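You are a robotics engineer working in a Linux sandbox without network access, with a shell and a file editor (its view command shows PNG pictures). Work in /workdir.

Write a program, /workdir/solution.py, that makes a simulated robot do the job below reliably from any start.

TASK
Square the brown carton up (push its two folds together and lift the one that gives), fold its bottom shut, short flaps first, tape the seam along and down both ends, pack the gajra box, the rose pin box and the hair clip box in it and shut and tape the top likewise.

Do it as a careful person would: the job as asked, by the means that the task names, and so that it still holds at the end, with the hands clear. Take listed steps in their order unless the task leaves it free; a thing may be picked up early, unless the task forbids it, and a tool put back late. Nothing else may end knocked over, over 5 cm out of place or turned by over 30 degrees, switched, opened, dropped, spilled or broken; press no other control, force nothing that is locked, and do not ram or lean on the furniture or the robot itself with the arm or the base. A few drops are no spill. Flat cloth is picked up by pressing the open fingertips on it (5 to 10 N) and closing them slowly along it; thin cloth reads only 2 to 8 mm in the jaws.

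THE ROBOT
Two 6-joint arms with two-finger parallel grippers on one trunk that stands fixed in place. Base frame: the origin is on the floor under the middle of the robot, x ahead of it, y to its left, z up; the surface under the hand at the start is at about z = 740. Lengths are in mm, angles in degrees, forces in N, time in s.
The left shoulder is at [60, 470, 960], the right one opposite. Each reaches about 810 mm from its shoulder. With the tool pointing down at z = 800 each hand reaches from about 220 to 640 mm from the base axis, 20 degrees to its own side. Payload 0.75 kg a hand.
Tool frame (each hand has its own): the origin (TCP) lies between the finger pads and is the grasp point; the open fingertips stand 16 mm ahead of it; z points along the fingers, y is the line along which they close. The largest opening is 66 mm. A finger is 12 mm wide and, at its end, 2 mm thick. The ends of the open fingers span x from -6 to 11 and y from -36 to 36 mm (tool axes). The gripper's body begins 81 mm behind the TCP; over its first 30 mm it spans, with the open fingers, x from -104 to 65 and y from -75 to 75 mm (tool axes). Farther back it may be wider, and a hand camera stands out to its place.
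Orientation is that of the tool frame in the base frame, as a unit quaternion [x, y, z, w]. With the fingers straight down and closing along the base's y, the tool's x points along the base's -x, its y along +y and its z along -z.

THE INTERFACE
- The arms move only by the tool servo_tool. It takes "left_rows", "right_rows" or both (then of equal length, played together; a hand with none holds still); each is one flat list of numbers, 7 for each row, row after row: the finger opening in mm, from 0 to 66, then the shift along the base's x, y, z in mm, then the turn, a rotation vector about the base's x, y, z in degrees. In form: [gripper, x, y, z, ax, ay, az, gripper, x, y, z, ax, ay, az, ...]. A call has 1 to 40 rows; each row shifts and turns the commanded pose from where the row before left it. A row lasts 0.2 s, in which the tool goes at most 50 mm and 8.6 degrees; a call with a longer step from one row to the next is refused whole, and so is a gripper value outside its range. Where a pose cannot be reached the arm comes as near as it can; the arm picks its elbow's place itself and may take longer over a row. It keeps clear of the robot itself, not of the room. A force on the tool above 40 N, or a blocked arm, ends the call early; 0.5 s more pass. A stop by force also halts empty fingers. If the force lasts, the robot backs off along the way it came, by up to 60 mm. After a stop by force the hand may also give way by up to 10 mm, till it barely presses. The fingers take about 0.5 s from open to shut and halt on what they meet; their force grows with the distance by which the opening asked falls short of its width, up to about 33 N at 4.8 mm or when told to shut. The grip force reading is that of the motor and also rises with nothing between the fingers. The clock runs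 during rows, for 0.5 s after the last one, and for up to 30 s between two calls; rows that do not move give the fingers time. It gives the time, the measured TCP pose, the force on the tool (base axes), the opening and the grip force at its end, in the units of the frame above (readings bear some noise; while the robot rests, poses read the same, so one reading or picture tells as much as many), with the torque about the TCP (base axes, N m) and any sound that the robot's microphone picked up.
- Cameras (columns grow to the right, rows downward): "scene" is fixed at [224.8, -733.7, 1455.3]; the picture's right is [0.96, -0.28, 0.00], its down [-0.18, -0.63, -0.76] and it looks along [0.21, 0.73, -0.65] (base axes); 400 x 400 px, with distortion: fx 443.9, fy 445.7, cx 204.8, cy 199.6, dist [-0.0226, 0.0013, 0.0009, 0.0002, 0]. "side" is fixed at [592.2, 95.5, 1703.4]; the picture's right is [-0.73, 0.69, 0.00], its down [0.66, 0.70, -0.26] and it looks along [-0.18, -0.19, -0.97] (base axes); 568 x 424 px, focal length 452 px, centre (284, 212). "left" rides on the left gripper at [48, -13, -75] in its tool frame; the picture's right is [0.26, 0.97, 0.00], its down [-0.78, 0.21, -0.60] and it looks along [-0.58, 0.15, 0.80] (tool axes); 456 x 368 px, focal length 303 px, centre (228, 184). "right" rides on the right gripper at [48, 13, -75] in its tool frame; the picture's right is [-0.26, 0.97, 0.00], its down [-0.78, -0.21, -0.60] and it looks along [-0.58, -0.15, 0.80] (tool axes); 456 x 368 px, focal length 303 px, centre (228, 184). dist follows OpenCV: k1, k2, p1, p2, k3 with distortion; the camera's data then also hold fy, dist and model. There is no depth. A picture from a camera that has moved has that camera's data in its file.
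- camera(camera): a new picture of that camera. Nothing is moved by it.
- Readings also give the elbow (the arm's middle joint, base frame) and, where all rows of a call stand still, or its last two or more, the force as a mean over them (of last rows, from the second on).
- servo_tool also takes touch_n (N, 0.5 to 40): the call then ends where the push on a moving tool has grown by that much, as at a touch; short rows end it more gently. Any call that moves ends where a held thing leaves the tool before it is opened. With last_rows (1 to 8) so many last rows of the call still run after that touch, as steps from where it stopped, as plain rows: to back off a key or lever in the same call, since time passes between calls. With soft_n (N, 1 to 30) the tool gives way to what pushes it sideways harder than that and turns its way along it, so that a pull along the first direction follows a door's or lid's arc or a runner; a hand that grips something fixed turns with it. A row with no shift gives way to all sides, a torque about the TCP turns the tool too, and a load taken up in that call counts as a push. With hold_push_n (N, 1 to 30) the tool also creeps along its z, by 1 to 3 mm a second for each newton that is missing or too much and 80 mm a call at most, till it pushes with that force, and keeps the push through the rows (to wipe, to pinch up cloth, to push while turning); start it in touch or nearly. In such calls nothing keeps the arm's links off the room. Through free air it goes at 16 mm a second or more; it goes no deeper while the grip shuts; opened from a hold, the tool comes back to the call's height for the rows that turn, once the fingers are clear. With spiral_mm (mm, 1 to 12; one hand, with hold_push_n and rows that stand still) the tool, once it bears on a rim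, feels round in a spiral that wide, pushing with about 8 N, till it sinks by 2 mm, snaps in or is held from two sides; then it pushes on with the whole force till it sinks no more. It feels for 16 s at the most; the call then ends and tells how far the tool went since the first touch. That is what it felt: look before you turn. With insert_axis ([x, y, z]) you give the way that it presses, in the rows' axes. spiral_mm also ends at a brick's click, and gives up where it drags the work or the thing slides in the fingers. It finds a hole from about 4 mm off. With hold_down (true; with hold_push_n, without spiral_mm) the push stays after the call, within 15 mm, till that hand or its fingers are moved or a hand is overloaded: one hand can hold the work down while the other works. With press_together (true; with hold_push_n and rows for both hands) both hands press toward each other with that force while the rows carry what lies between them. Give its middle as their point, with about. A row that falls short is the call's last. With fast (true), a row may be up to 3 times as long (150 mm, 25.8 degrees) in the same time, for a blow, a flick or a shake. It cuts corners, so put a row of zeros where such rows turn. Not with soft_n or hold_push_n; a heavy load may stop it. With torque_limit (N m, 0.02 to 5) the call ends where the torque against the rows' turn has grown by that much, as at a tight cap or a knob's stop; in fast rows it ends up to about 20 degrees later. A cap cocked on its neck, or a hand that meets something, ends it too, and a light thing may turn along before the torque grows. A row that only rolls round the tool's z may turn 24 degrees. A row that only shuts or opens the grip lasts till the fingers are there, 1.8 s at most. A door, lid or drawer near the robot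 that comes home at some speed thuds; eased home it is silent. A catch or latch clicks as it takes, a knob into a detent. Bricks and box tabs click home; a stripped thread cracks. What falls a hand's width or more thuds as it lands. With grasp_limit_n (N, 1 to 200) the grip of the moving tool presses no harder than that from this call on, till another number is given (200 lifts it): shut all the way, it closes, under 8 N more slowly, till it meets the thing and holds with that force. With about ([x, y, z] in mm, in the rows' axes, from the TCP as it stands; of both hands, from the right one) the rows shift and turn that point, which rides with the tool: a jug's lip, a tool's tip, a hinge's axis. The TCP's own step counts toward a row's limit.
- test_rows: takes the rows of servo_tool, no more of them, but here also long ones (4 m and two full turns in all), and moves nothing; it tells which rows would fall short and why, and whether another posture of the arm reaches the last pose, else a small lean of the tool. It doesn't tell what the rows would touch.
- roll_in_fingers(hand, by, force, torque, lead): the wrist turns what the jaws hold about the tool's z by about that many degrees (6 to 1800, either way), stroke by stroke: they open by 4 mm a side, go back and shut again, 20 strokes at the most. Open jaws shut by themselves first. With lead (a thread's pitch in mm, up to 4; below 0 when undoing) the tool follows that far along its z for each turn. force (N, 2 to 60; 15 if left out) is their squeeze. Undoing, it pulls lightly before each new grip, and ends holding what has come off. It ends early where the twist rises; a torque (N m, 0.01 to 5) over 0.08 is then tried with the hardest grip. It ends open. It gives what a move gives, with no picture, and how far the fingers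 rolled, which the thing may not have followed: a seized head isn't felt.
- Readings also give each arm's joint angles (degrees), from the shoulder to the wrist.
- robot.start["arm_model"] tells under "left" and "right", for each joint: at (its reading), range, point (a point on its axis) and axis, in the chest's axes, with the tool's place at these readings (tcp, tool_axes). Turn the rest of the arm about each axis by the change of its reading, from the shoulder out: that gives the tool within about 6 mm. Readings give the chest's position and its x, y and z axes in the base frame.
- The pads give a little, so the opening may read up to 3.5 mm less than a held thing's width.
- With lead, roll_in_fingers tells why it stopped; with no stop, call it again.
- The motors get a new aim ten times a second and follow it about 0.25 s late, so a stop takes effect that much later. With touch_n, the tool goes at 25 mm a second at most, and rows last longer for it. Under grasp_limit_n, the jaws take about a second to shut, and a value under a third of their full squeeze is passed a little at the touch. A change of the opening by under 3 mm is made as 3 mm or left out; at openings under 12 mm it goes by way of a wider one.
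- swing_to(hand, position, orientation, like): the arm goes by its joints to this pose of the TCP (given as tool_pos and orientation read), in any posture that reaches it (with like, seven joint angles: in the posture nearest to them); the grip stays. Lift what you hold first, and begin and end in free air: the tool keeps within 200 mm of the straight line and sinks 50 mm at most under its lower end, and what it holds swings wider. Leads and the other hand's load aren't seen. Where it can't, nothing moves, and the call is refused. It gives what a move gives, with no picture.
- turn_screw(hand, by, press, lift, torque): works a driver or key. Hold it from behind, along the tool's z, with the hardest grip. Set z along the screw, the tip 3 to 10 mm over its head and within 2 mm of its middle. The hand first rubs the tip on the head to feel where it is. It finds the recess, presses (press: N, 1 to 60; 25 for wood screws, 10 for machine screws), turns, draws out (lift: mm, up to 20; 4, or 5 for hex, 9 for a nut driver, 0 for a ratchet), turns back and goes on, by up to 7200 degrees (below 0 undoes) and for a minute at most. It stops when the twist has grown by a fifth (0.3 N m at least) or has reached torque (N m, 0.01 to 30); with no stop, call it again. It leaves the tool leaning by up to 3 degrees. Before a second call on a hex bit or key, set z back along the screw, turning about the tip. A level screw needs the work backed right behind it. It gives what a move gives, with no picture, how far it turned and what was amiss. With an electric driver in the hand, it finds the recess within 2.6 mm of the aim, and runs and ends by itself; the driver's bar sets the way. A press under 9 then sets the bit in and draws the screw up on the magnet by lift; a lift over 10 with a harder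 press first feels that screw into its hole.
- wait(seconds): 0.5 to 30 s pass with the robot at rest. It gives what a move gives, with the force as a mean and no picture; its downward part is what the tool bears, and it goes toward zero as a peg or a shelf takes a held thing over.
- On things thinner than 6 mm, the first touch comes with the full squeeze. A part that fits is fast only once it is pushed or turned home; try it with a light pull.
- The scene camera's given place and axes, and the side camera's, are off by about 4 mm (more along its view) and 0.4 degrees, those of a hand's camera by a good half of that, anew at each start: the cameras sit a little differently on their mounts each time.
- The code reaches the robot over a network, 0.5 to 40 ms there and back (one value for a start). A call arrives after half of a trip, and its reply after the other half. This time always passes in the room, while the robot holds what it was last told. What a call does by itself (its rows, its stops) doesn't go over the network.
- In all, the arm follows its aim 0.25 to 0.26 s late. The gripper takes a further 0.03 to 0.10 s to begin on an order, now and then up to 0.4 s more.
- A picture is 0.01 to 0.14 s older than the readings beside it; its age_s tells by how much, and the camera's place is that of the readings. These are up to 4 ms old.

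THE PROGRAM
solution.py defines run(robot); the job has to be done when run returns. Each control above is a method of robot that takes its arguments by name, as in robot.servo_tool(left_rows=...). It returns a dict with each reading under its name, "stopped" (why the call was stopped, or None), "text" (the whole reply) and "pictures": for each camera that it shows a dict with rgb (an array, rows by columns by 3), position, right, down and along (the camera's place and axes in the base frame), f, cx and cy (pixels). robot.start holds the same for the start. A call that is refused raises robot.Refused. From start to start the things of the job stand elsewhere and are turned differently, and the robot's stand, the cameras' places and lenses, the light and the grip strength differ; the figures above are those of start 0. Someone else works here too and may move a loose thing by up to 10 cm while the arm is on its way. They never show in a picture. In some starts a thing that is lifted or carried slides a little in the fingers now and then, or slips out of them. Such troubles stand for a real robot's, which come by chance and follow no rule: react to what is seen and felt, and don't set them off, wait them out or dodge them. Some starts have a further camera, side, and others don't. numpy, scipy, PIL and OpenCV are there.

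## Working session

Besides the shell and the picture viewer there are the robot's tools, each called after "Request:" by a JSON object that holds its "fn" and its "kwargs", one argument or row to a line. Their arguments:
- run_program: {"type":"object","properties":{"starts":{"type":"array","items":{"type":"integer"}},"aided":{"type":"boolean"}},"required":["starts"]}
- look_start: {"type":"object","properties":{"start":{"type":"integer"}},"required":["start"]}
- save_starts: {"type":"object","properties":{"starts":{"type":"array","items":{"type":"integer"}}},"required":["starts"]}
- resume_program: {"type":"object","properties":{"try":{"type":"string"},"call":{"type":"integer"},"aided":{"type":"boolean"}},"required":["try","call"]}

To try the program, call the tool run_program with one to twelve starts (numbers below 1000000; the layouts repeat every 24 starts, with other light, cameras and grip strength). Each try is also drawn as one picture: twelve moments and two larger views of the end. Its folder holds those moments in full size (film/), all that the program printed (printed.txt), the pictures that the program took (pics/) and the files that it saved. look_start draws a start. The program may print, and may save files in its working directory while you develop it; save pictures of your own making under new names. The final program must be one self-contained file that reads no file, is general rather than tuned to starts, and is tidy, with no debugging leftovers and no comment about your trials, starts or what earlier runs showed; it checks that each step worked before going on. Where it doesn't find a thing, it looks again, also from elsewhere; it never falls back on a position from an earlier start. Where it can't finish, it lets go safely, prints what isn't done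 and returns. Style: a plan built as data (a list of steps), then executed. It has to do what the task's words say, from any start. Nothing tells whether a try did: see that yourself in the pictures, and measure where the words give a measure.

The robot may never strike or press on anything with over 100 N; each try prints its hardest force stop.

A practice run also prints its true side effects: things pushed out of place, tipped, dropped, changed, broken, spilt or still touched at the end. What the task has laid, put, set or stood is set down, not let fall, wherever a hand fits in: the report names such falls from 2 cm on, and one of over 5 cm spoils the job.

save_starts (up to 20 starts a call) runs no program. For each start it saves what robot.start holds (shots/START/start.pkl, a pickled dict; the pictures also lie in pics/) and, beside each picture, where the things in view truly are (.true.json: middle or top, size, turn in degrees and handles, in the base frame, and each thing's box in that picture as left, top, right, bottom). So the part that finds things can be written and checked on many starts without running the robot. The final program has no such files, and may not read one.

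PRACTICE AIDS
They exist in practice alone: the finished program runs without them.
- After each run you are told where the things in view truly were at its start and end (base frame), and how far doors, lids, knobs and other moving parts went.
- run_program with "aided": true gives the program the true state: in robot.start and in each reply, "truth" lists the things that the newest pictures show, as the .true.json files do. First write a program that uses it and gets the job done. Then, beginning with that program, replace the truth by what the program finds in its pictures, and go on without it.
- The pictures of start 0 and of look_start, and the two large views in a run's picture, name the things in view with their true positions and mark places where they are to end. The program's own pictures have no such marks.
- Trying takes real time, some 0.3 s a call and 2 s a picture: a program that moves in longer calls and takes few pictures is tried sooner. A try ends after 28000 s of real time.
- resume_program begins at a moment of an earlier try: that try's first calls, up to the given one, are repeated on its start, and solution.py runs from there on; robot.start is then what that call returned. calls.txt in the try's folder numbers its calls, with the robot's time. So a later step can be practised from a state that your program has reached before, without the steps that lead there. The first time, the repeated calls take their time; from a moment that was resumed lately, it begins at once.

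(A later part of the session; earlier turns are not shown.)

View /workdir/v/scene0.png

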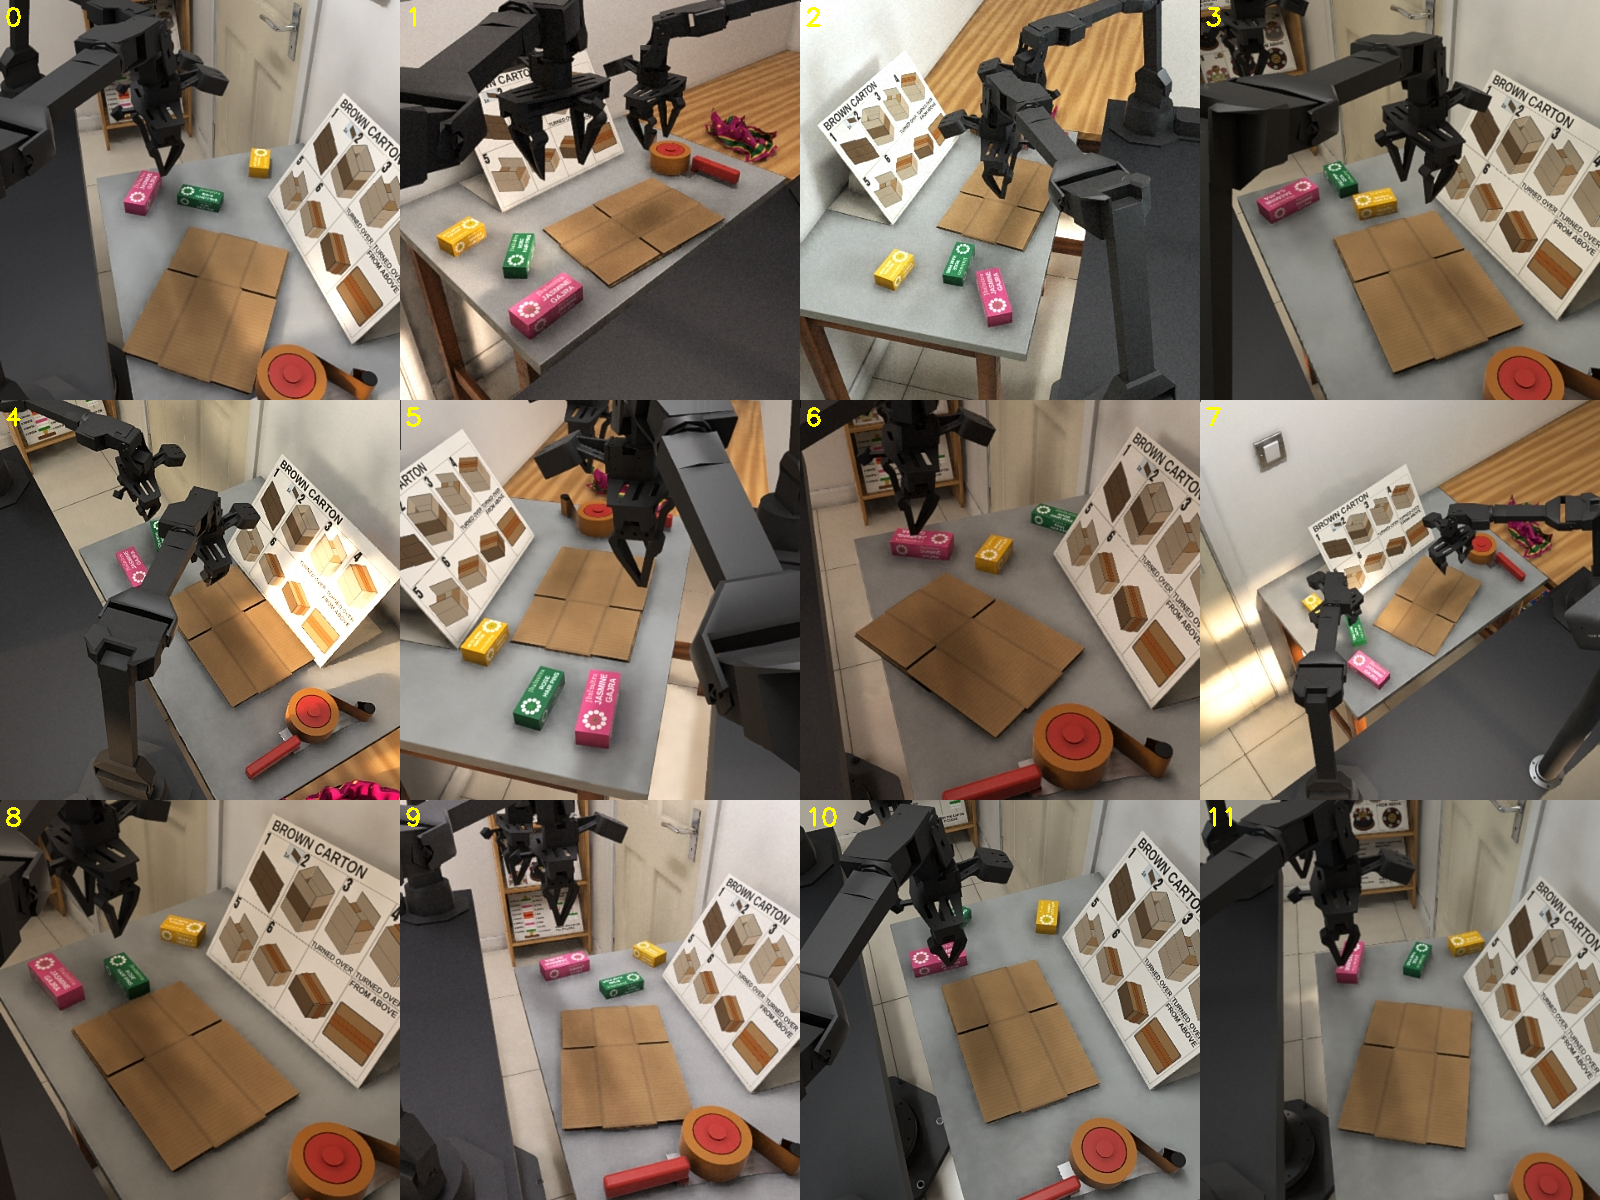

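View /workdir/v/side0.png

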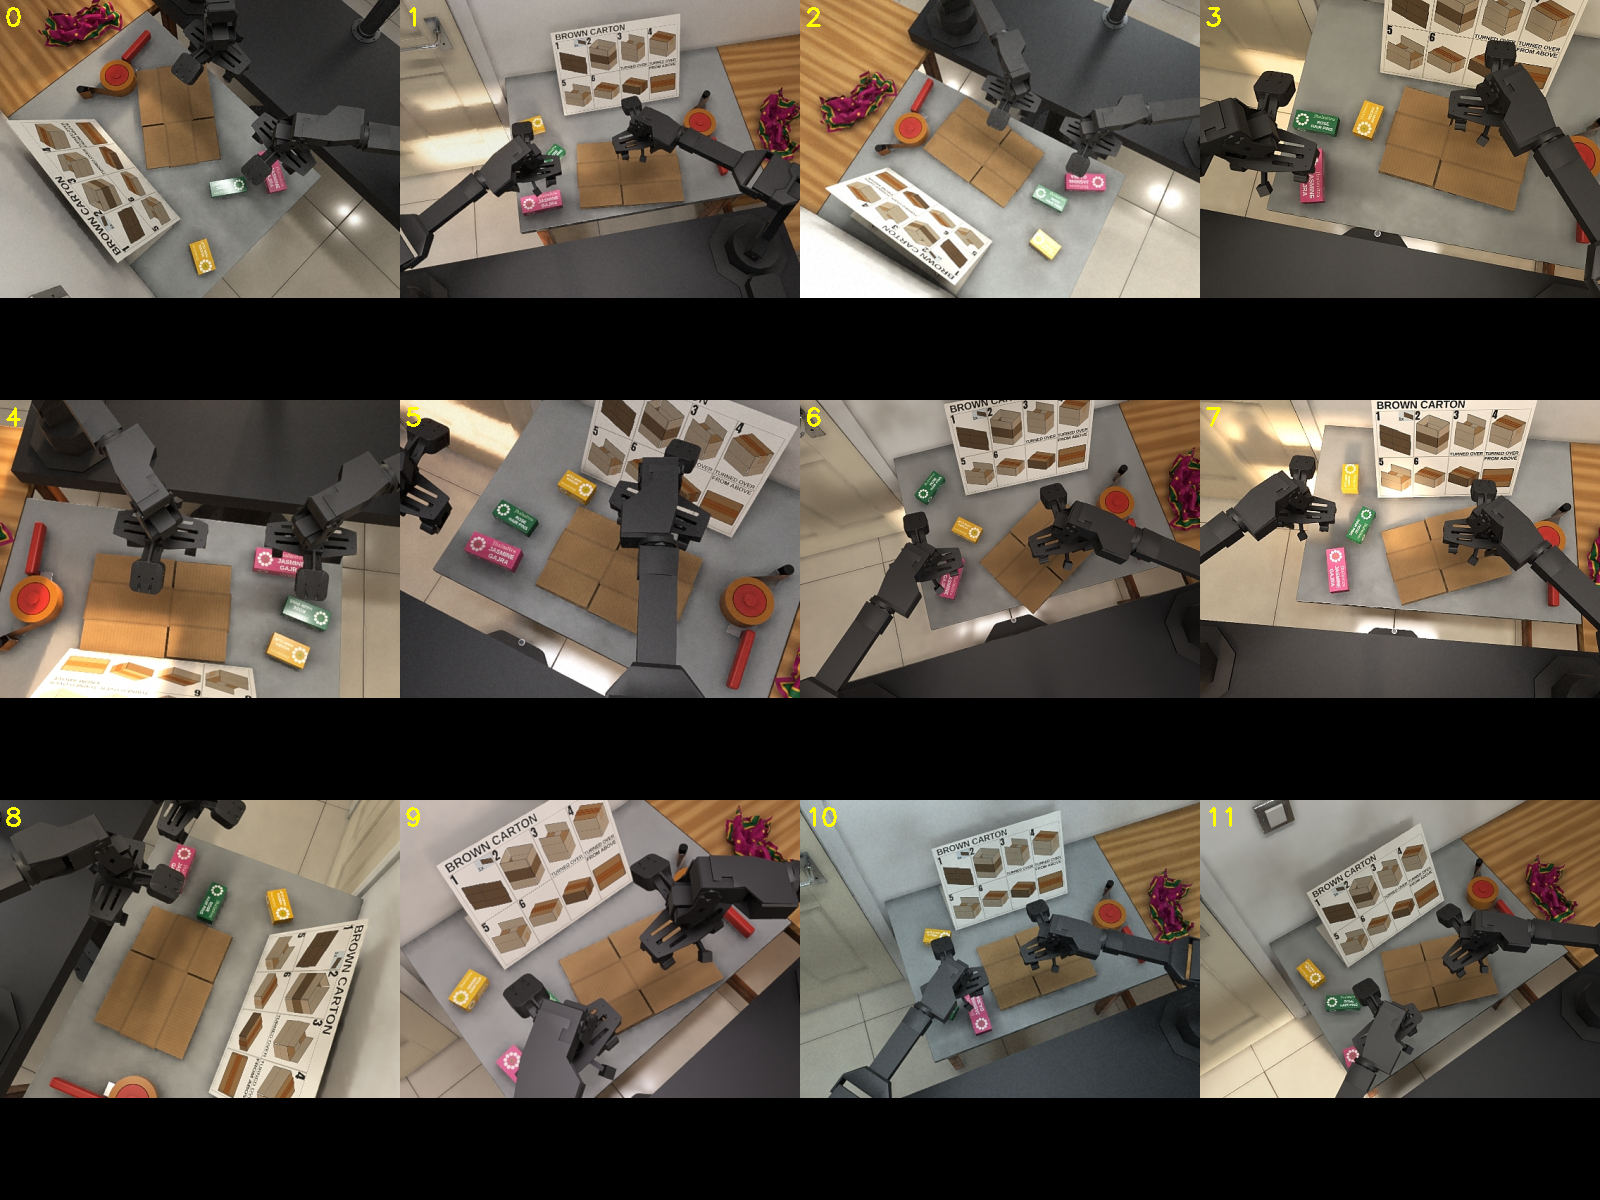

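View /workdir/v/s0_side.png

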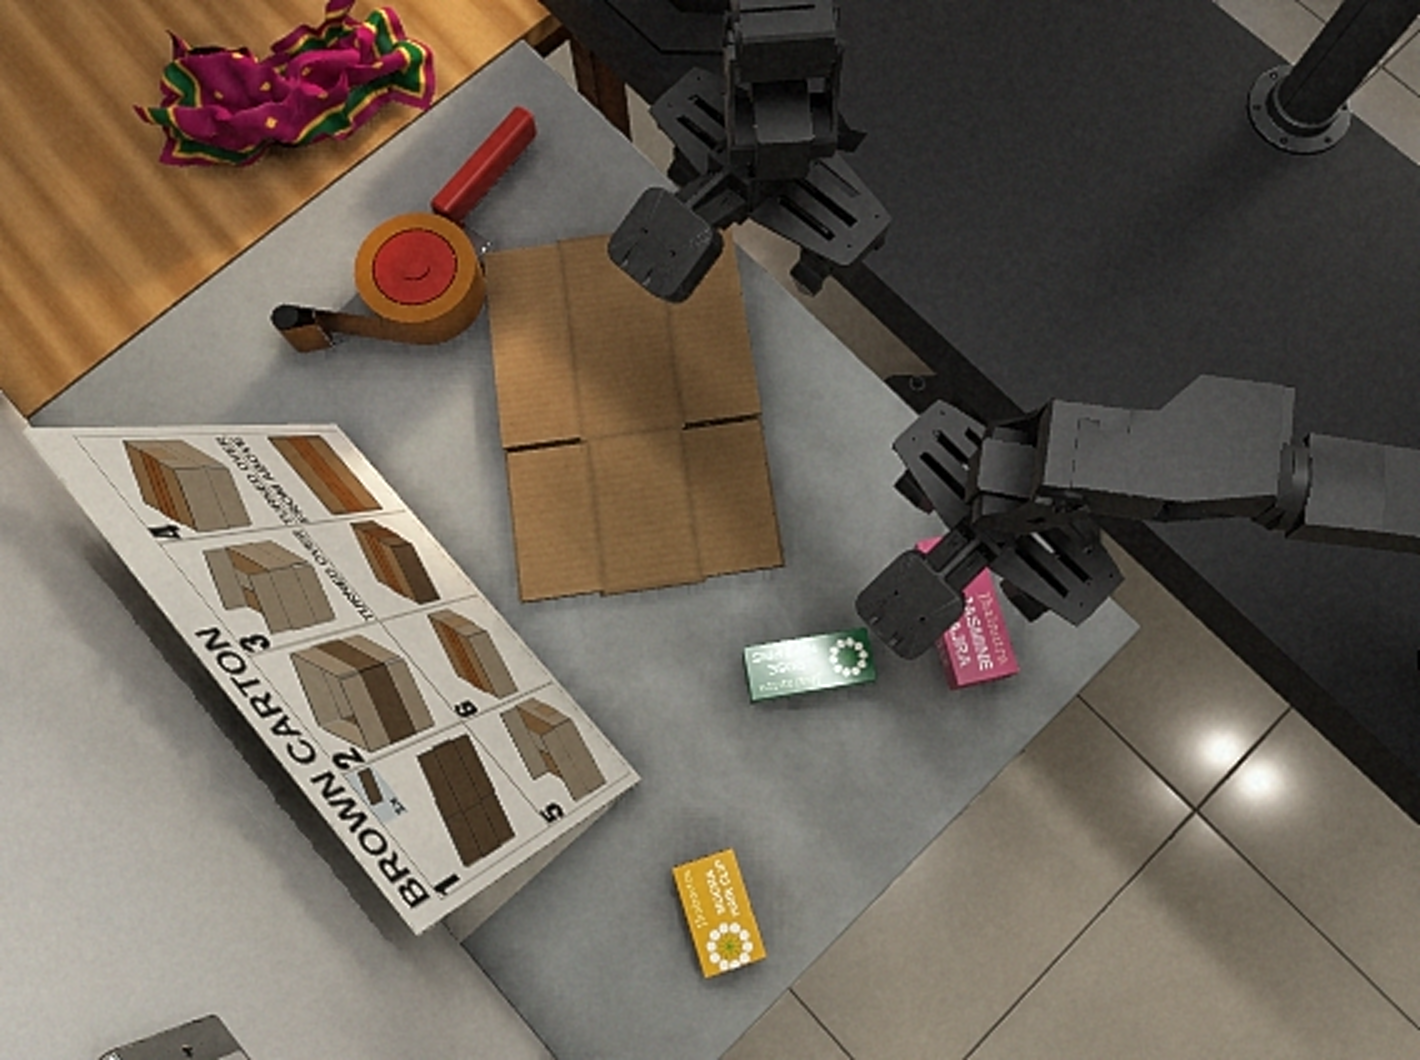

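```bash
cd /workdir; python3 -c "
import json,glob,pickle,numpy as np
for s in range(24):
    T={}
    for f in glob.glob(f'shots/{s}/pics/*.true.json'):
        for t in json.load(open(f))['things']: T[t['name']]=t
    d=pickle.load(open(f'shots/{s}/start.pkl','rb'))
    print('---',s,d['left_tool_pos'],d['right_tool_pos'],d['chest position'],d['arm_model']['left']['point'][1],d['arm_model']['right']['point'][1])
    for n in T:
        if 'flap' in n or 'wall' in n: continue
        t=T[n]; print('  ',n,t.get('centre',t.get('top')),t['size'],t['yaw'],t.get('handles',''))
"
```

```text
--- 0 [343.0, 84.0, 971.9] [317.1, -155.9, 1041.6] [0.0, -0.1, 960.1] [60.0, 470.0, 0.0] [60.0, -470.0, 0.0]
   gajra box [310.0, 107.0, 758.0] [125.0, 52.0, 36.0] 60.0 
   brown carton inside [397.0, -149.0, 813.0] [188.0, 128.0] -125.0 
   rose pin box [439.0, 51.0, 755.0] [105.0, 45.0, 30.0] -34.0 
   hair clip box [628.0, 142.0, 757.0] [85.0, 50.0, 34.0] -115.0 
   red tape gun [416.0, -457.0, 769.0] [307.0, 125.0, 58.0] 11.0 [[328.0, -491.0, 769.0]]
--- 1 [277.7, 81.4, 1056.8] [357.6, -214.1, 969.6] [-0.0, -0.1, 959.8] [60.0, 470.0, 0.0] [60.0, -470.0, 0.0]
   brown carton [399.0, -132.0, 742.0] [200.0, 91.0, 4.0] -96.0 
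   gajra box [331.0, 94.0, 758.0] [125.0, 52.0, 36.0] -87.0 
   brown carton inside [360.0, -128.0, 813.0] [188.0, 128.0] -96.0 
   rose pin box [476.0, 47.0, 755.0] [105.0, 45.0, 30.0] -46.0 
   hair clip box [611.0, 98.0, 757.0] [85.0, 50.0, 34.0] 100.0 
   red tape gun [471.0, -481.0, 769.0] [307.0, 125.0, 58.0] 2.0 [[378.0, -502.0, 769.0]]
   carton leaflet [741.0, -231.0, 873.0] [420.0, 193.0, 265.0] -89.0 
--- 2 [339.3, 97.8, 1021.6] [327.1, -132.3, 1018.9] [0.2, 0.1, 960.0] [60.0, 470.0, 0.0] [60.0, -470.0, 0.0]
   brown carton [415.0, -110.0, 742.0] [200.0, 91.0, 4.0] -98.0 
   gajra box [347.0, 162.0, 758.0] [125.0, 52.0, 36.0] -63.0 
   brown carton inside [376.0, -105.0, 813.0] [188.0, 128.0] -98.0 
   rose pin box [447.0, 85.0, 755.0] [105.0, 45.0, 30.0] 90.0 
   hair clip box [583.0, 137.0, 757.0] [85.0, 50.0, 34.0] 79.0 
   red tape gun [427.0, -432.0, 769.0] [307.0, 125.0, 58.0] 4.0 [[335.0, -456.0, 769.0]]
   carton leaflet [724.0, -231.0, 873.0] [420.0, 193.0, 265.0] -96.0 
--- 3 [269.9, 106.6, 1058.6] [417.7, -221.0, 982.6] [0.1, 0.2, 959.8] [60.0, 470.0, 0.0] [60.0, -470.0, 0.0]
   gajra box [299.0, 128.0, 758.0] [125.0, 52.0, 36.0] -166.0 
   brown carton inside [406.0, -126.0, 813.0] [188.0, 128.0] -96.0 
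   rose pin box [430.0, 150.0, 755.0] [105.0, 45.0, 30.0] -90.0 
   hair clip box [459.0, 25.0, 757.0] [85.0, 50.0, 34.0] -9.0 
   carton leaflet [692.0, -186.0, 873.0] [420.0, 193.0, 265.0] -90.0 
--- 4 [344.6, 73.3, 967.5] [374.3, -184.4, 998.5] [0.1, 0.1, 959.8] [60.0, 470.0, 0.0] [60.0, -470.0, 0.0]
   brown carton [439.0, -140.0, 742.0] [200.0, 91.0, 4.0] -88.0 
   gajra box [303.0, 68.0, 758.0] [125.0, 52.0, 36.0] 88.0 
   brown carton inside [400.0, -141.0, 813.0] [188.0, 128.0] -88.0 
   rose pin box [416.0, 136.0, 755.0] [105.0, 45.0, 30.0] -105.0 
   hair clip box [506.0, 98.0, 757.0] [85.0, 50.0, 34.0] -107.0 
   carton leaflet [655.0, -183.0, 873.0] [420.0, 193.0, 265.0] -89.0 
   red tape gun [432.0, -499.0, 769.0] [307.0, 125.0, 58.0] 3.0 [[340.0, -522.0, 769.0]]
--- 5 [288.7, 17.6, 1064.9] [447.6, -336.0, 1031.5] [-0.1, -0.0, 960.0] [60.0, 470.0, 0.0] [60.0, -470.0, 0.0]
   brown carton [443.0, -216.0, 742.0] [200.0, 91.0, 4.0] -90.0 
   gajra box [353.0, 4.0, 758.0] [125.0, 52.0, 36.0] -86.0 
   brown carton inside [403.0, -216.0, 813.0] [188.0, 128.0] -90.0 
   rose pin box [453.0, 4.0, 755.0] [105.0, 45.0, 30.0] -95.0 
   hair clip box [595.0, -95.0, 757.0] [85.0, 50.0, 34.0] 84.0 
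   carton leaflet [742.0, -286.0, 873.0] [420.0, 193.0, 265.0] -90.0 
   red tape gun [462.0, -587.0, 769.0] [307.0, 125.0, 58.0] 2.0 [[369.0, -608.0, 769.0]]
--- 6 [371.3, 191.4, 978.4] [337.4, -102.6, 1013.2] [-0.1, -0.1, 960.0] [60.0, 470.0, 0.0] [60.0, -470.0, 0.0]
   gajra box [390.0, 175.0, 758.0] [125.0, 52.0, 36.0] 152.0 
   brown carton inside [332.0, -82.0, 813.0] [188.0, 128.0] -60.0 
   rose pin box [699.0, 173.0, 755.0] [105.0, 45.0, 30.0] -49.0 
   hair clip box [523.0, 91.0, 757.0] [85.0, 50.0, 34.0] 48.0 
   red tape gun [441.0, -393.0, 769.0] [307.0, 125.0, 58.0] -1.0 [[347.0, -409.0, 769.0]]
--- 7 [406.2, 200.9, 967.2] [376.8, -178.4, 973.4] [-0.1, -0.0, 960.2] [60.0, 470.0, 0.0] [60.0, -470.0, 0.0]
   gajra box [349.0, 160.0, 758.0] [125.0, 52.0, 36.0] -168.0 
   brown carton inside [370.0, -97.0, 813.0] [188.0, 128.0] -70.0 
   rose pin box [494.0, 107.0, 755.0] [105.0, 45.0, 30.0] 159.0 
   hair clip box [644.0, 159.0, 757.0] [85.0, 50.0, 34.0] -176.0 
   red tape gun [446.0, -442.0, 769.0] [307.0, 125.0, 58.0] -2.0 [[352.0, -456.0, 769.0]]
   carton leaflet [709.0, -131.0, 873.0] [420.0, 193.0, 265.0] -84.0 
--- 8 [345.5, 73.5, 1007.6] [322.3, -143.7, 1028.2] [0.0, 0.0, 960.0] [60.0, 470.0, 0.0] [60.0, -470.0, 0.0]
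   brown carton [393.0, -116.0, 742.0] [200.0, 91.0, 4.0] -90.0 
   gajra box [303.0, 104.0, 758.0] [125.0, 52.0, 36.0] -86.0 
   brown carton inside [353.0, -116.0, 813.0] [188.0, 128.0] -90.0 
   rose pin box [423.0, 45.0, 755.0] [105.0, 45.0, 30.0] -91.0 
   hair clip box [591.0, 103.0, 757.0] [85.0, 50.0, 34.0] 123.0 
--- 9 [277.8, 80.1, 1052.2] [314.6, -160.8, 1070.7] [-0.2, 0.1, 960.0] [60.0, 470.0, 0.0] [60.0, -470.0, 0.0]
   gajra box [383.0, 162.0, 758.0] [125.0, 52.0, 36.0] -173.0 
   brown carton inside [386.0, -122.0, 813.0] [188.0, 128.0] -102.0 
   rose pin box [500.0, 33.0, 755.0] [105.0, 45.0, 30.0] -174.0 
   hair clip box [626.0, 151.0, 757.0] [85.0, 50.0, 34.0] -68.0 
--- 10 [320.4, 151.3, 1036.7] [336.6, -104.9, 1027.3] [0.0, -0.0, 960.0] [60.0, 470.0, 0.0] [60.0, -470.0, 0.0]
   brown carton [443.0, -66.0, 742.0] [200.0, 91.0, 4.0] -90.0 
   gajra box [342.0, 102.0, 758.0] [125.0, 52.0, 36.0] -2.0 
   brown carton inside [403.0, -66.0, 813.0] [188.0, 128.0] -90.0 
   rose pin box [405.0, 202.0, 755.0] [105.0, 45.0, 30.0] 43.0 
   hair clip box [633.0, 141.0, 757.0] [85.0, 50.0, 34.0] 63.0 
--- 11 [268.3, 108.6, 1063.2] [316.5, -158.2, 1062.7] [-0.1, -0.0, 960.0] [60.0, 470.0, 0.0] [60.0, -470.0, 0.0]
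   gajra box [345.0, 148.0, 758.0] [125.0, 52.0, 36.0] -106.0 
   brown carton inside [424.0, -106.0, 813.0] [188.0, 128.0] -111.0 
   rose pin box [517.0, 125.0, 755.0] [105.0, 45.0, 30.0] -121.0 
   hair clip box [658.0, 160.0, 757.0] [85.0, 50.0, 34.0] 8.0 
--- 12 [262.2, 125.0, 1068.3] [319.0, -150.7, 1027.4] [0.2, 0.1, 959.9] [60.0, 470.0, 0.0] [60.0, -470.0, 0.0]
   brown carton [443.0, -66.0, 742.0] [200.0, 91.0, 4.0] -90.0 
   gajra box [363.0, 180.0, 758.0] [125.0, 52.0, 36.0] 73.0 
   brown carton inside [403.0, -66.0, 813.0] [188.0, 128.0] -90.0 
   rose pin box [469.0, 170.0, 755.0] [105.0, 45.0, 30.0] 72.0 
   hair clip box [594.0, 182.0, 757.0] [85.0, 50.0, 34.0] -57.0 
   red tape gun [462.0, -437.0, 769.0] [307.0, 125.0, 58.0] 2.0 [[369.0, -458.0, 769.0]]
--- 13 [357.2, 217.0, 1025.7] [283.0, -49.4, 1037.0] [-0.0, -0.0, 960.0] [60.0, 470.0, 0.0] [60.0, -470.0, 0.0]
   brown carton [473.0, -22.0, 742.0] [200.0, 91.0, 4.0] -97.0 
   gajra box [318.0, 163.0, 758.0] [125.0, 52.0, 36.0] -110.0 
   brown carton inside [434.0, -18.0, 813.0] [188.0, 128.0] -97.0 
   rose pin box [441.0, 185.0, 755.0] [105.0, 45.0, 30.0] 96.0 
   hair clip box [594.0, 190.0, 757.0] [85.0, 50.0, 34.0] 50.0 
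--- 14 [329.2, 129.5, 997.7] [318.5, -153.2, 1049.6] [-0.2, -0.1, 959.8] [60.0, 470.0, 0.0] [60.0, -470.0, 0.0]
   brown carton [397.0, -129.0, 742.0] [200.0, 91.0, 4.0] -90.0 
   gajra box [297.0, 59.0, 758.0] [125.0, 52.0, 36.0] 108.0 
   brown carton inside [358.0, -129.0, 813.0] [188.0, 128.0] -90.0 
   rose pin box [520.0, 185.0, 755.0] [105.0, 45.0, 30.0] 10.0 
   hair clip box [429.0, 52.0, 757.0] [85.0, 50.0, 34.0] -49.0 
   carton leaflet [630.0, -96.0, 873.0] [420.0, 193.0, 265.0] -85.0 
--- 15 [321.4, 148.8, 1004.1] [319.8, -150.2, 1034.8] [0.2, 0.1, 960.0] [60.0, 470.0, 0.0] [60.0, -470.0, 0.0]
   brown carton [416.0, -93.0, 742.0] [200.0, 91.0, 4.0] -71.0 
   gajra box [318.0, 163.0, 758.0] [125.0, 52.0, 36.0] -73.0 
   brown carton inside [379.0, -106.0, 813.0] [188.0, 128.0] -71.0 
   rose pin box [449.0, 147.0, 755.0] [105.0, 45.0, 30.0] 49.0 
   hair clip box [685.0, 144.0, 757.0] [85.0, 50.0, 34.0] 45.0 
   red tape gun [440.0, -410.0, 769.0] [307.0, 125.0, 58.0] 3.0 [[348.0, -433.0, 769.0]]
--- 16 [363.0, 205.7, 1004.0] [278.1, -76.4, 1058.8] [0.2, -0.1, 960.2] [60.0, 470.0, 0.0] [60.0, -470.0, 0.0]
   brown carton [371.0, -51.0, 742.0] [200.0, 91.0, 4.0] -93.0 
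   gajra box [387.0, 113.0, 758.0] [125.0, 52.0, 36.0] -167.0 
   brown carton inside [332.0, -49.0, 813.0] [188.0, 128.0] -93.0 
   rose pin box [387.0, 213.0, 755.0] [105.0, 45.0, 30.0] -17.0 
   hair clip box [512.0, 115.0, 757.0] [85.0, 50.0, 34.0] 71.0 
--- 17 [340.1, 95.6, 991.9] [309.9, -169.5, 1043.2] [-0.0, -0.1, 960.0] [60.0, 470.0, 0.0] [60.0, -470.0, 0.0]
   brown carton [424.0, -127.0, 742.0] [200.0, 91.0, 4.0] -61.0 
   gajra box [380.0, 127.0, 758.0] [125.0, 52.0, 36.0] 101.0 
   brown carton inside [389.0, -146.0, 813.0] [188.0, 128.0] -61.0 
   rose pin box [528.0, 96.0, 755.0] [105.0, 45.0, 30.0] -76.0 
   hair clip box [674.0, 127.0, 757.0] [85.0, 50.0, 34.0] -154.0 
--- 18 [327.6, 133.6, 1042.8] [387.9, -151.5, 975.5] [-0.1, 0.3, 959.9] [60.0, 470.0, 0.0] [60.0, -470.0, 0.0]
   brown carton [454.0, -62.0, 742.0] [200.0, 91.0, 4.0] -114.0 
   gajra box [373.0, 154.0, 758.0] [125.0, 52.0, 36.0] -72.0 
   brown carton inside [418.0, -46.0, 813.0] [188.0, 128.0] -114.0 
   rose pin box [463.0, 136.0, 755.0] [105.0, 45.0, 30.0] -87.0 
   hair clip box [629.0, 153.0, 757.0] [85.0, 50.0, 34.0] -4.0 
--- 19 [328.8, 129.8, 994.1] [366.1, -201.0, 1004.1] [0.0, 0.2, 960.0] [60.0, 470.0, 0.0] [60.0, -470.0, 0.0]
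   brown carton [354.0, -72.0, 742.0] [200.0, 91.0, 4.0] -73.0 
   gajra box [352.0, 137.0, 758.0] [125.0, 52.0, 36.0] 131.0 
   brown carton inside [316.0, -83.0, 813.0] [188.0, 128.0] -73.0 
   rose pin box [525.0, 14.0, 755.0] [105.0, 45.0, 30.0] 72.0 
   hair clip box [478.0, 164.0, 757.0] [85.0, 50.0, 34.0] -63.0 
--- 20 [317.5, 156.2, 1037.8] [276.3, -81.5, 1045.3] [0.1, -0.0, 960.0] [60.0, 470.0, 0.0] [60.0, -470.0, 0.0]
   brown carton [441.0, -85.0, 742.0] [200.0, 91.0, 4.0] -100.0 
   gajra box [375.0, 122.0, 758.0] [125.0, 52.0, 36.0] -160.0 
   brown carton inside [402.0, -78.0, 813.0] [188.0, 128.0] -100.0 
   rose pin box [509.0, 154.0, 755.0] [105.0, 45.0, 30.0] 79.0 
   hair clip box [652.0, 188.0, 757.0] [85.0, 50.0, 34.0] 35.0 
--- 21 [392.6, 238.0, 999.1] [270.0, -103.1, 1055.3] [0.1, 0.1, 960.0] [60.0, 470.0, 0.0] [60.0, -470.0, 0.0]
   brown carton [434.0, -39.0, 742.0] [200.0, 91.0, 4.0] -90.0 
   gajra box [314.0, 191.0, 758.0] [125.0, 52.0, 36.0] 104.0 
   brown carton inside [394.0, -38.0, 813.0] [188.0, 128.0] -90.0 
   rose pin box [456.0, 182.0, 755.0] [105.0, 45.0, 30.0] -82.0 
   hair clip box [554.0, 157.0, 757.0] [85.0, 50.0, 34.0] -74.0 
--- 22 [389.3, 148.9, 978.1] [304.6, -179.7, 1062.8] [-0.0, -0.0, 959.9] [60.0, 470.0, 0.0] [60.0, -470.0, 0.0]
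   brown carton [465.0, -119.0, 742.0] [200.0, 91.0, 4.0] -105.0 
   gajra box [305.0, 95.0, 758.0] [125.0, 52.0, 36.0] -77.0 
   brown carton inside [427.0, -109.0, 813.0] [188.0, 128.0] -105.0 
   rose pin box [610.0, 108.0, 755.0] [105.0, 45.0, 30.0] -94.0 
   hair clip box [431.0, 88.0, 757.0] [85.0, 50.0, 34.0] 60.0 
--- 23 [372.1, 190.1, 1003.9] [387.8, -152.4, 974.9] [-0.2, -0.0, 960.0] [60.0, 470.0, 0.0] [60.0, -470.0, 0.0]
   brown carton [468.0, -66.0, 742.0] [200.0, 91.0, 4.0] -102.0 
   gajra box [343.0, 144.0, 758.0] [125.0, 52.0, 36.0] 130.0 
   brown carton inside [430.0, -57.0, 813.0] [188.0, 128.0] -102.0 
   rose pin box [463.0, 199.0, 755.0] [105.0, 45.0, 30.0] -84.0 
   hair clip box [646.0, 166.0, 757.0] [85.0, 50.0, 34.0] 138.0 
```

View /workdir/v/side1.png

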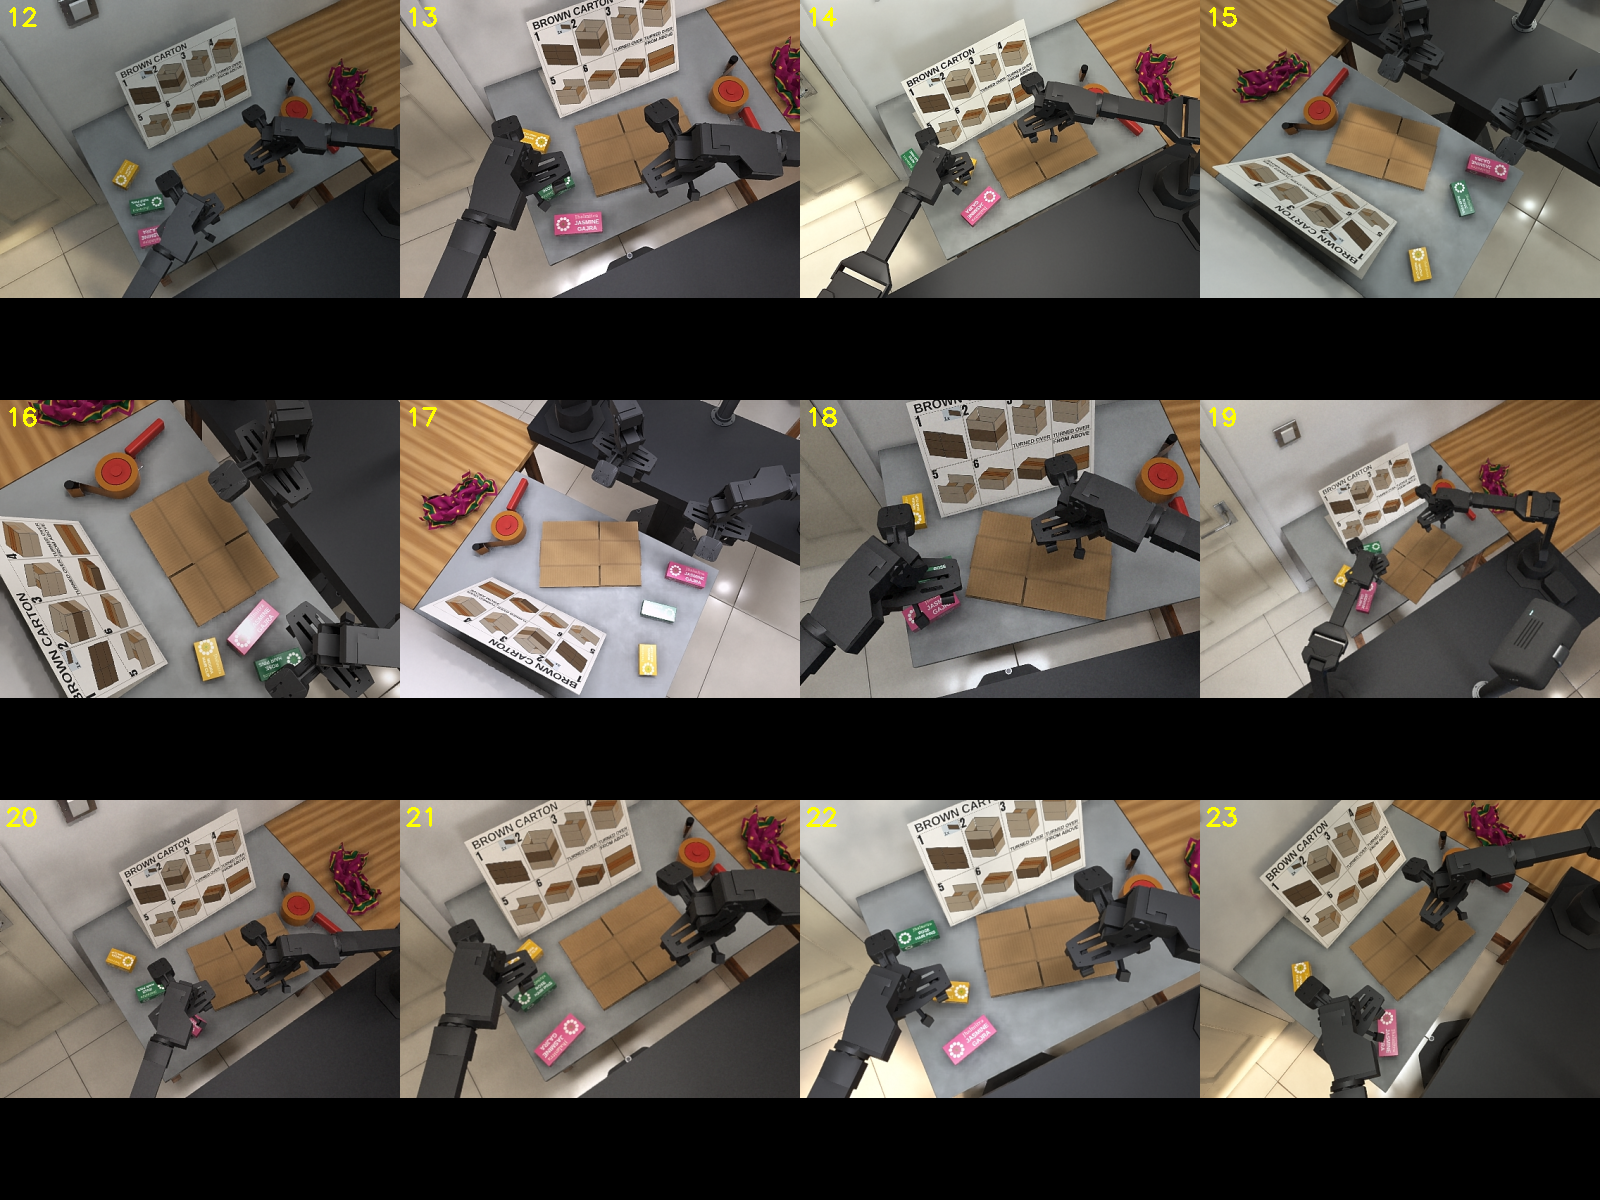

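View /workdir/v/scene1.png

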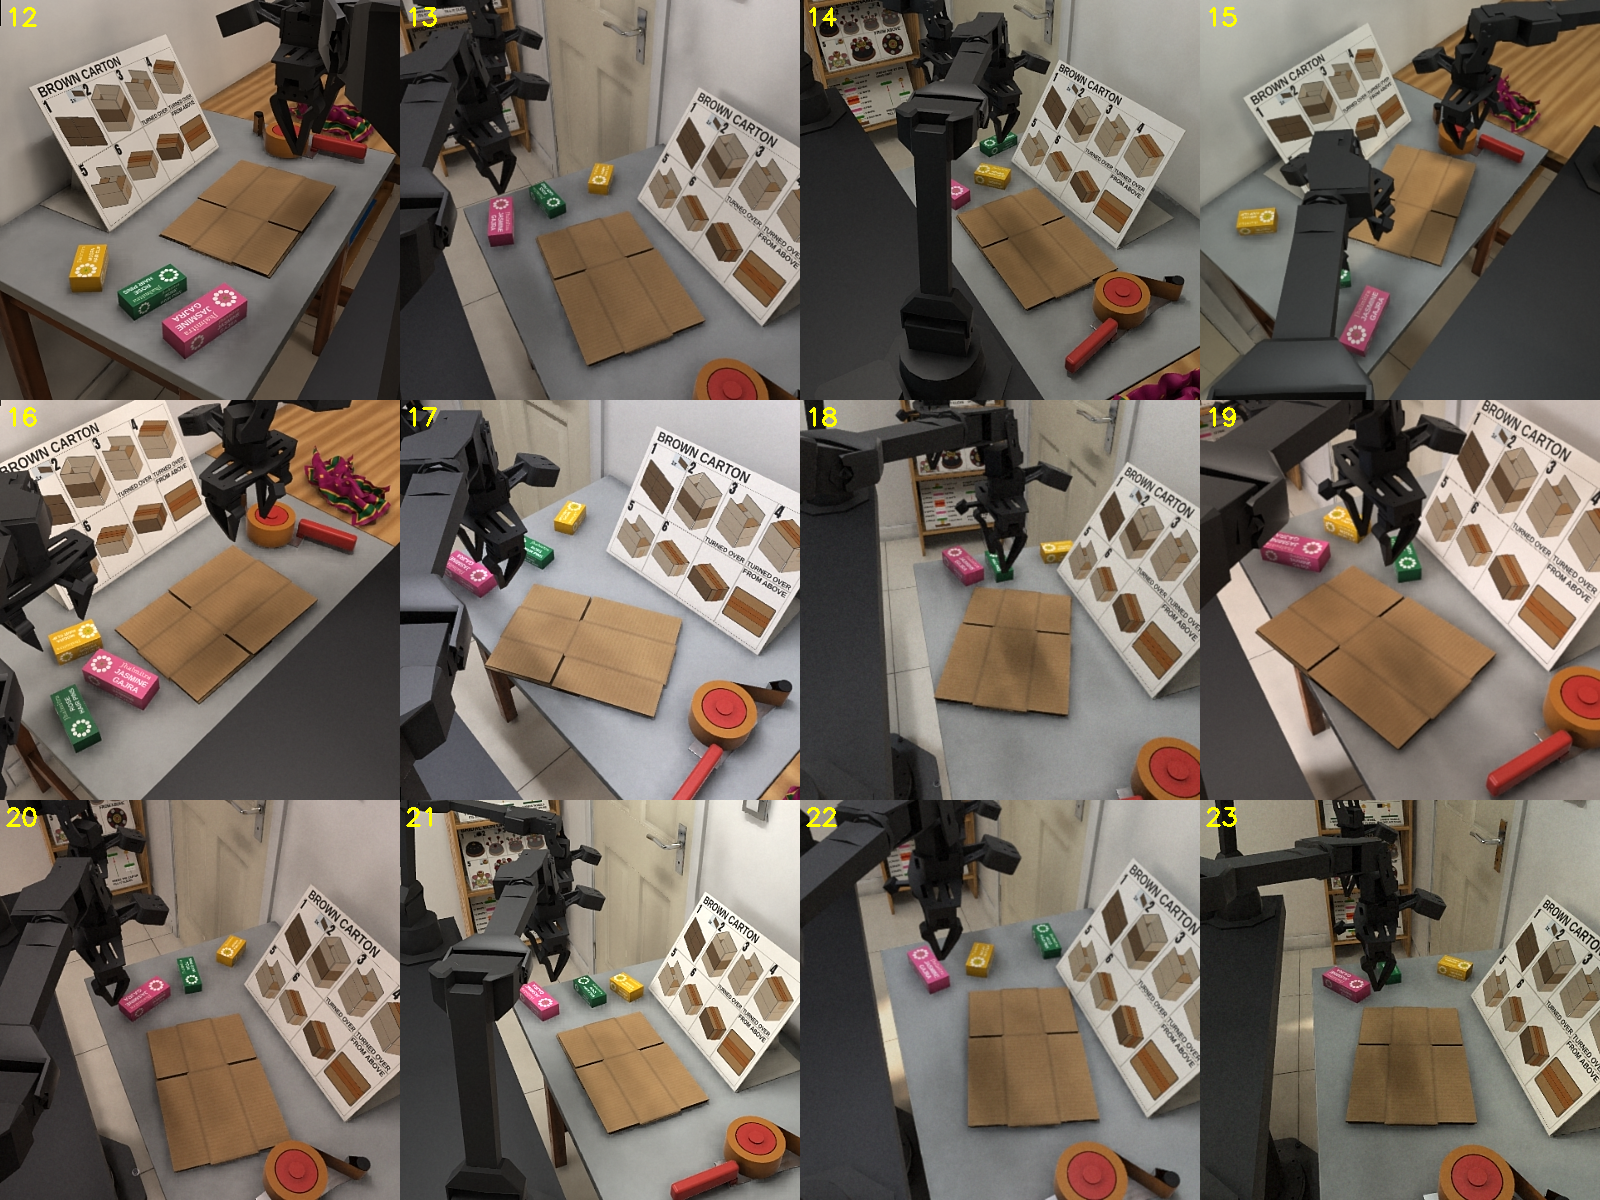

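```bash
cd /workdir; cat > solution.py <<'EOF'
import numpy as np, json, pickle
from scipy.spatial.transform import Rotation as Rot
DOWN=np.array([[-1,0,0],[0,1,0],[0,0,-1.]])
def run(robot):
    st=robot.start
    print(st['text'])
    print(json.dumps(st.get('truth')))
    cmd={h:[np.array(st[h+'_tool_pos']),Rot.from_quat(st[h+'_orientation'])] for h in('left','right')}
    def go(h,p,R,g=66,still=3):
        p0,R0=cmd[h]; R=Rot.from_matrix(R)
        d=np.array(p)-p0; rv=(R*R0.inv()).as_rotvec(degrees=True)
        n=int(max(np.linalg.norm(d)/30,np.linalg.norm(rv)/7))+1
        rows=[g,*(d/n),*(rv/n)]*n+[g,0,0,0,0,0,0]*still
        r=robot.servo_tool(**{h+'_rows':[float(x) for x in rows]})
        cmd[h]=[np.array(p,float),R]
        print('>>>',h,p,R.as_quat().round(3)); print(r['text']); print(list(r.keys()),list(r.get('pictures',{}).keys()))
        return r
    def Rz(a): return Rot.from_euler('z',a,degrees=True).as_matrix()
    def Ry(a): return Rot.from_euler('y',a,degrees=True).as_matrix()
    def Rx(a): return Rot.from_euler('x',a,degrees=True).as_matrix()
    go('left',[300,300,1050],DOWN)
    r=go('right',[480,-200,950],Ry(-25)@DOWN)
    r=robot.camera(camera='right'); print(r['text'], r.keys())
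    r=go('right',[420,-480,900],Ry(25)@DOWN)
    robot.camera(camera='right')
    r=go('right',[540,-480,850],Ry(25)@DOWN)
    robot.camera(camera='right')
    r=go('right',[520,-400,830],Rz(-70)@DOWN)
    robot.camera(camera='right')
    r=go('right',[420,-400,830],Rz(-70)@DOWN)
    robot.camera(camera='right')
    r=go('right',[520,-560,900],Rz(0)@DOWN)
    r=go('right',[520,-560,820],Rz(70)@DOWN)
    robot.camera(camera='right')
    r=go('right',[400,-560,820],Rz(70)@DOWN)
    robot.camera(camera='right')
    r=go('right',[400,-330,900],Rz(70)@DOWN)
    r=go('right',[400,-330,790],Rz(70)@DOWN)
    robot.camera(camera='right')
    r=go('right',[400,-400,1000],Rz(0)@DOWN,g=0)
    robot.camera(camera='right')
    robot.camera(camera='scene')
    robot.camera(camera='side')
    print(robot.test_rows(right_rows=[0,0,300,-200,0,0,0, 0,0,0,0,90,0,0, 0,500,0,0,0,0,0]))
    print(robot.wait(seconds=1)['text'])
EOF
```

```text
(no output)
```

Request:
{"fn": "run_program", "kwargs": {
  "starts": [1],
  "aided": true
}}

```text
start 1: the program ran to its end; ended at 34 s after 25 calls; force stops 0; side effects: none; picture: runs/003_start1/film.png
truly, at the start (base frame, mm): brown carton middle [399.0, -132.0, 742.0], turned -96.0 degrees; gajra box middle [331.0, 94.0, 758.0], turned -87.0 degrees; brown carton inside top [360.0, -128.0, 813.0], turned -96.0 degrees; rose pin box middle [476.0, 47.0, 755.0], turned -46.0 degrees; hair clip box middle [611.0, 98.0, 757.0], turned 100.0 degrees; brown carton back wall middle [385.0, -271.0, 751.0], turned to 178.0 degrees (shut 90.0, open 0.0); brown carton back bottom flap middle [304.0, -263.0, 751.0], turned to 0.0 degrees (shut 90.0, open 0.0); brown carton right bottom flap middle [305.0, -293.0,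 744.0], turned to -0.0 degrees (shut 90.0, open 0.0); brown carton front bottom flap middle [318.0, -124.0, 742.0], turned to 0.0 degrees (shut 90.0, open 0.0); brown carton left wall middle [402.0, -102.0, 748.0], turned to 2.0 degrees (shut 90.0, open 0.0); brown carton left bottom flap middle [325.0, -94.0, 748.0], turned to 0.0 degrees (shut 90.0, open 0.0); brown carton back top flap middle [466.0, -279.0, 751.0], turned to 0.0 degrees (shut 90.0, open 0.0); brown carton front top flap middle [480.0, -140.0, 742.0], turned to 0.0 degrees (shut 90.0, open 0.0); brown carton left top flap middle [479.0, -110.0, 748.0], turned to 0.0 degrees (shut 90.0, open 0.0); red tape gun middle [471.0, -481.0, 769.0], turned 2.0 degrees; carton leaflet middle [741.0, -231.0, 873.0], turned -89.0 degrees
truly, at the end (base frame, mm): brown carton middle [399.0, -132.0, 742.0], turned -96.0 degrees; gajra box middle [331.0, 94.0, 758.0], turned -87.0 degrees; brown carton inside top [360.0, -128.0, 813.0], turned -96.0 degrees; rose pin box middle [476.0, 47.0, 755.0], turned -46.0 degrees; hair clip box middle [611.0, 98.0, 757.0], turned 100.0 degrees; red tape gun middle [471.0, -481.0, 769.0], turned 2.0 degrees; brown carton back wall middle [385.0, -271.0, 751.0], turned to 178.0 degrees (shut 90.0, open 0.0); brown carton back top flap middle [466.0, -279.0, 751.0], turned to 0.0 degrees (shut 90.0, open 0.0); brown carton right bottom flap middle [305.0, -293.0, 744.0], turned to -0.0 degrees (shut 90.0, open 0.0); brown carton back bottom flap middle [304.0, -263.0, 751.0], turned to 0.0 degrees (shut 90.0, open 0.0); brown carton front top flap middle [480.0, -140.0, 742.0], turned to 0.0 degrees (shut 90.0, open 0.0); brown carton front bottom flap middle [318.0,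 -124.0, 742.0], turned to 0.0 degrees (shut 90.0, open 0.0); brown carton left wall middle [402.0, -102.0, 748.0], turned to 2.0 degrees (shut 90.0, open 0.0); brown carton left top flap middle [479.0, -110.0, 748.0], turned to 0.0 degrees (shut 90.0, open 0.0); brown carton left bottom flap middle [325.0, -94.0, 748.0], turned to 0.0 degrees (shut 90.0, open 0.0); carton leaflet middle [741.0, -231.0, 873.0], turned -89.0 degrees
truly, parts that move: brown carton back wall turns from 90 (shut) to 0 (open) degrees: 178 at the start, 178 to 178 on the way, 178 at the end; brown carton back bottom flap turns from 90 (shut) to 0 (open) degrees: 0 at the start, 0 to 0 on the way, 0 at the end; brown carton right bottom flap turns from 90 (shut) to 0 (open) degrees: -0 at the start, -0 to -0 on the way, -0 at the end; brown carton front bottom flap turns from 90 (shut) to 0 (open) degrees: 0 at the start, 0 to 0 on the way, 0 at the end; brown carton left wall turns from 90 (shut) to 0 (open) degrees: 2 at the start, 2 to 2 on the way, 2 at the end; brown carton left bottom flap turns from 90 (shut) to 0 (open) degrees: 0 at the start, 0 to 0 on the way, 0 at the end; brown carton back top flap turns from 90 (shut) to 0 (open) degrees: 0 at the start, 0 to 0 on the way, 0 at the end; brown carton front top flap turns from 90 (shut) to 0 (open) degrees: 0 at the start, 0 to 0 on the way, 0 at the end
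 'brown carton right bottom flap', 'centre': [305.0, -293.0, 744.0], 'handles': [[280.0, -268.0, 743.0]], 'moves': 'turns', 'axis': [0.1, 0.99, -0.03], 'pivot': [340.0, -297.0, 744.0], 'now': -0.0, 'shut_open': [90.0, 0.0]}, {'name': 'brown carton back bottom flap', 'centre': [304.0, -263.0, 751.0], 'handles': [[274.0, -292.0, 751.0]], 'moves': 'turns', 'axis': [-0.1, -0.99, 0.0], 'pivot': [340.0, -267.0, 751.0], 'now': 0.0, 'shut_open': [90.0, 0.0]}, {'name': 'brown carton front top flap', 'centre': [480.0, -140.0, 742.0], 'handles': [[507.0, -143.0, 742.0]], 'moves': 'turns', 'axis': [-0.1, -0.99, 0.0], 'pivot': [445.0, -137.0, 742.0], 'now': 0.0, 'shut_open': [90.0, 0.0]}, {'name': 'brown carton front bottom flap', 'centre': [318.0, -124.0, 742.0], 'handles': [[294.0, -89.0, 742.0]], 'moves': 'turns', 'axis': [0.1, 0.99, 0.0], 'pivot': [354.0, -127.0, 742.0], 'now': 0.0, 'shut_open': [90.0, 0.0]}, {'name': 'brown carton left wall', 'centre': [402.0, -102.0, 748.0], 'moves': 'turns', 'axis': [-0.99, 0.1, 0.0], 'pivot': [395.0, -172.0, 749.0], 'now': 2.0, 'shut_open': [90.0, 0.0]}, {'name': 'brown carton left top flap', 'centre': [479.0, -110.0, 748.0], 'handles': [[506.0, -113.0, 748.0]], 'moves': 'turns', 'axis': [0.1, 0.99, -0.03], 'pivot': [444.0, -106.0, 748.0], 'now': 0.0, 'shut_open': [90.0, 0.0]}, {'name': 'brown carton left bottom flap', 'centre': [325.0, -94.0, 748.0], 'handles': [[296.0, -114.0, 749.0]], 'moves': 'turns', 'axis': [-0.1, -0.99, 0.03], 'pivot': [361.0, -98.0, 748.0], 'now': 0.0, 'shut_open': [90.0, 0.0]}, {'name': 'carton leaflet', 'centre': [741.0, -231.0, 873.0], 'size': [420.0, 193.0, 265.0], 'yaw': -89.0, 'tilt': 0, 'foot_top_z': [740.0, 1005.0]}], 'pictures': {}}
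time_s: 34.3
left_tool_pos: [300.7, 297.7, 1054.5]
left_orientation: [0.001, 1.0, -0.004, -0.003]
left_ft_force: [2.3, -1.3, 1.0]
left_mean force: [1.84, -1.6, 1.03]
left_moment: [0.02, 0.04, 0.02]
left_grip_width: 66.0
left_finger_force: 0.0
left_joint angles: [35.2, -11.9, 0.0, 104.2, 0.6, 87.8, 35.0]
left_elbow: [56.9, 472.0, 1266.0]
right_tool_pos: [397.1, -397.0, 996.2]
right_orientation: [-0.003, 1.0, 0.004, -0.009]
right_ft_force: [-0.3, -0.3, -1.5]
right_mean force: [0.2, 0.09, -1.34]
right_moment: [0.03, 0.0, 0.03]
right_grip_width: 0.0
right_finger_force: 17.5
right_joint angles: [11.8, -0.8, 0.0, 103.3, 0.7, 78.5, 11.3]
right_elbow: [114.0, -459.3, 1260.9]
chest position: [-0.0, -0.1, 959.8]
chest axes: [[1.0, 0.0, 0.0], [0.0, 1.0, 0.0], [0.0, 0.0, 1.0]]
```

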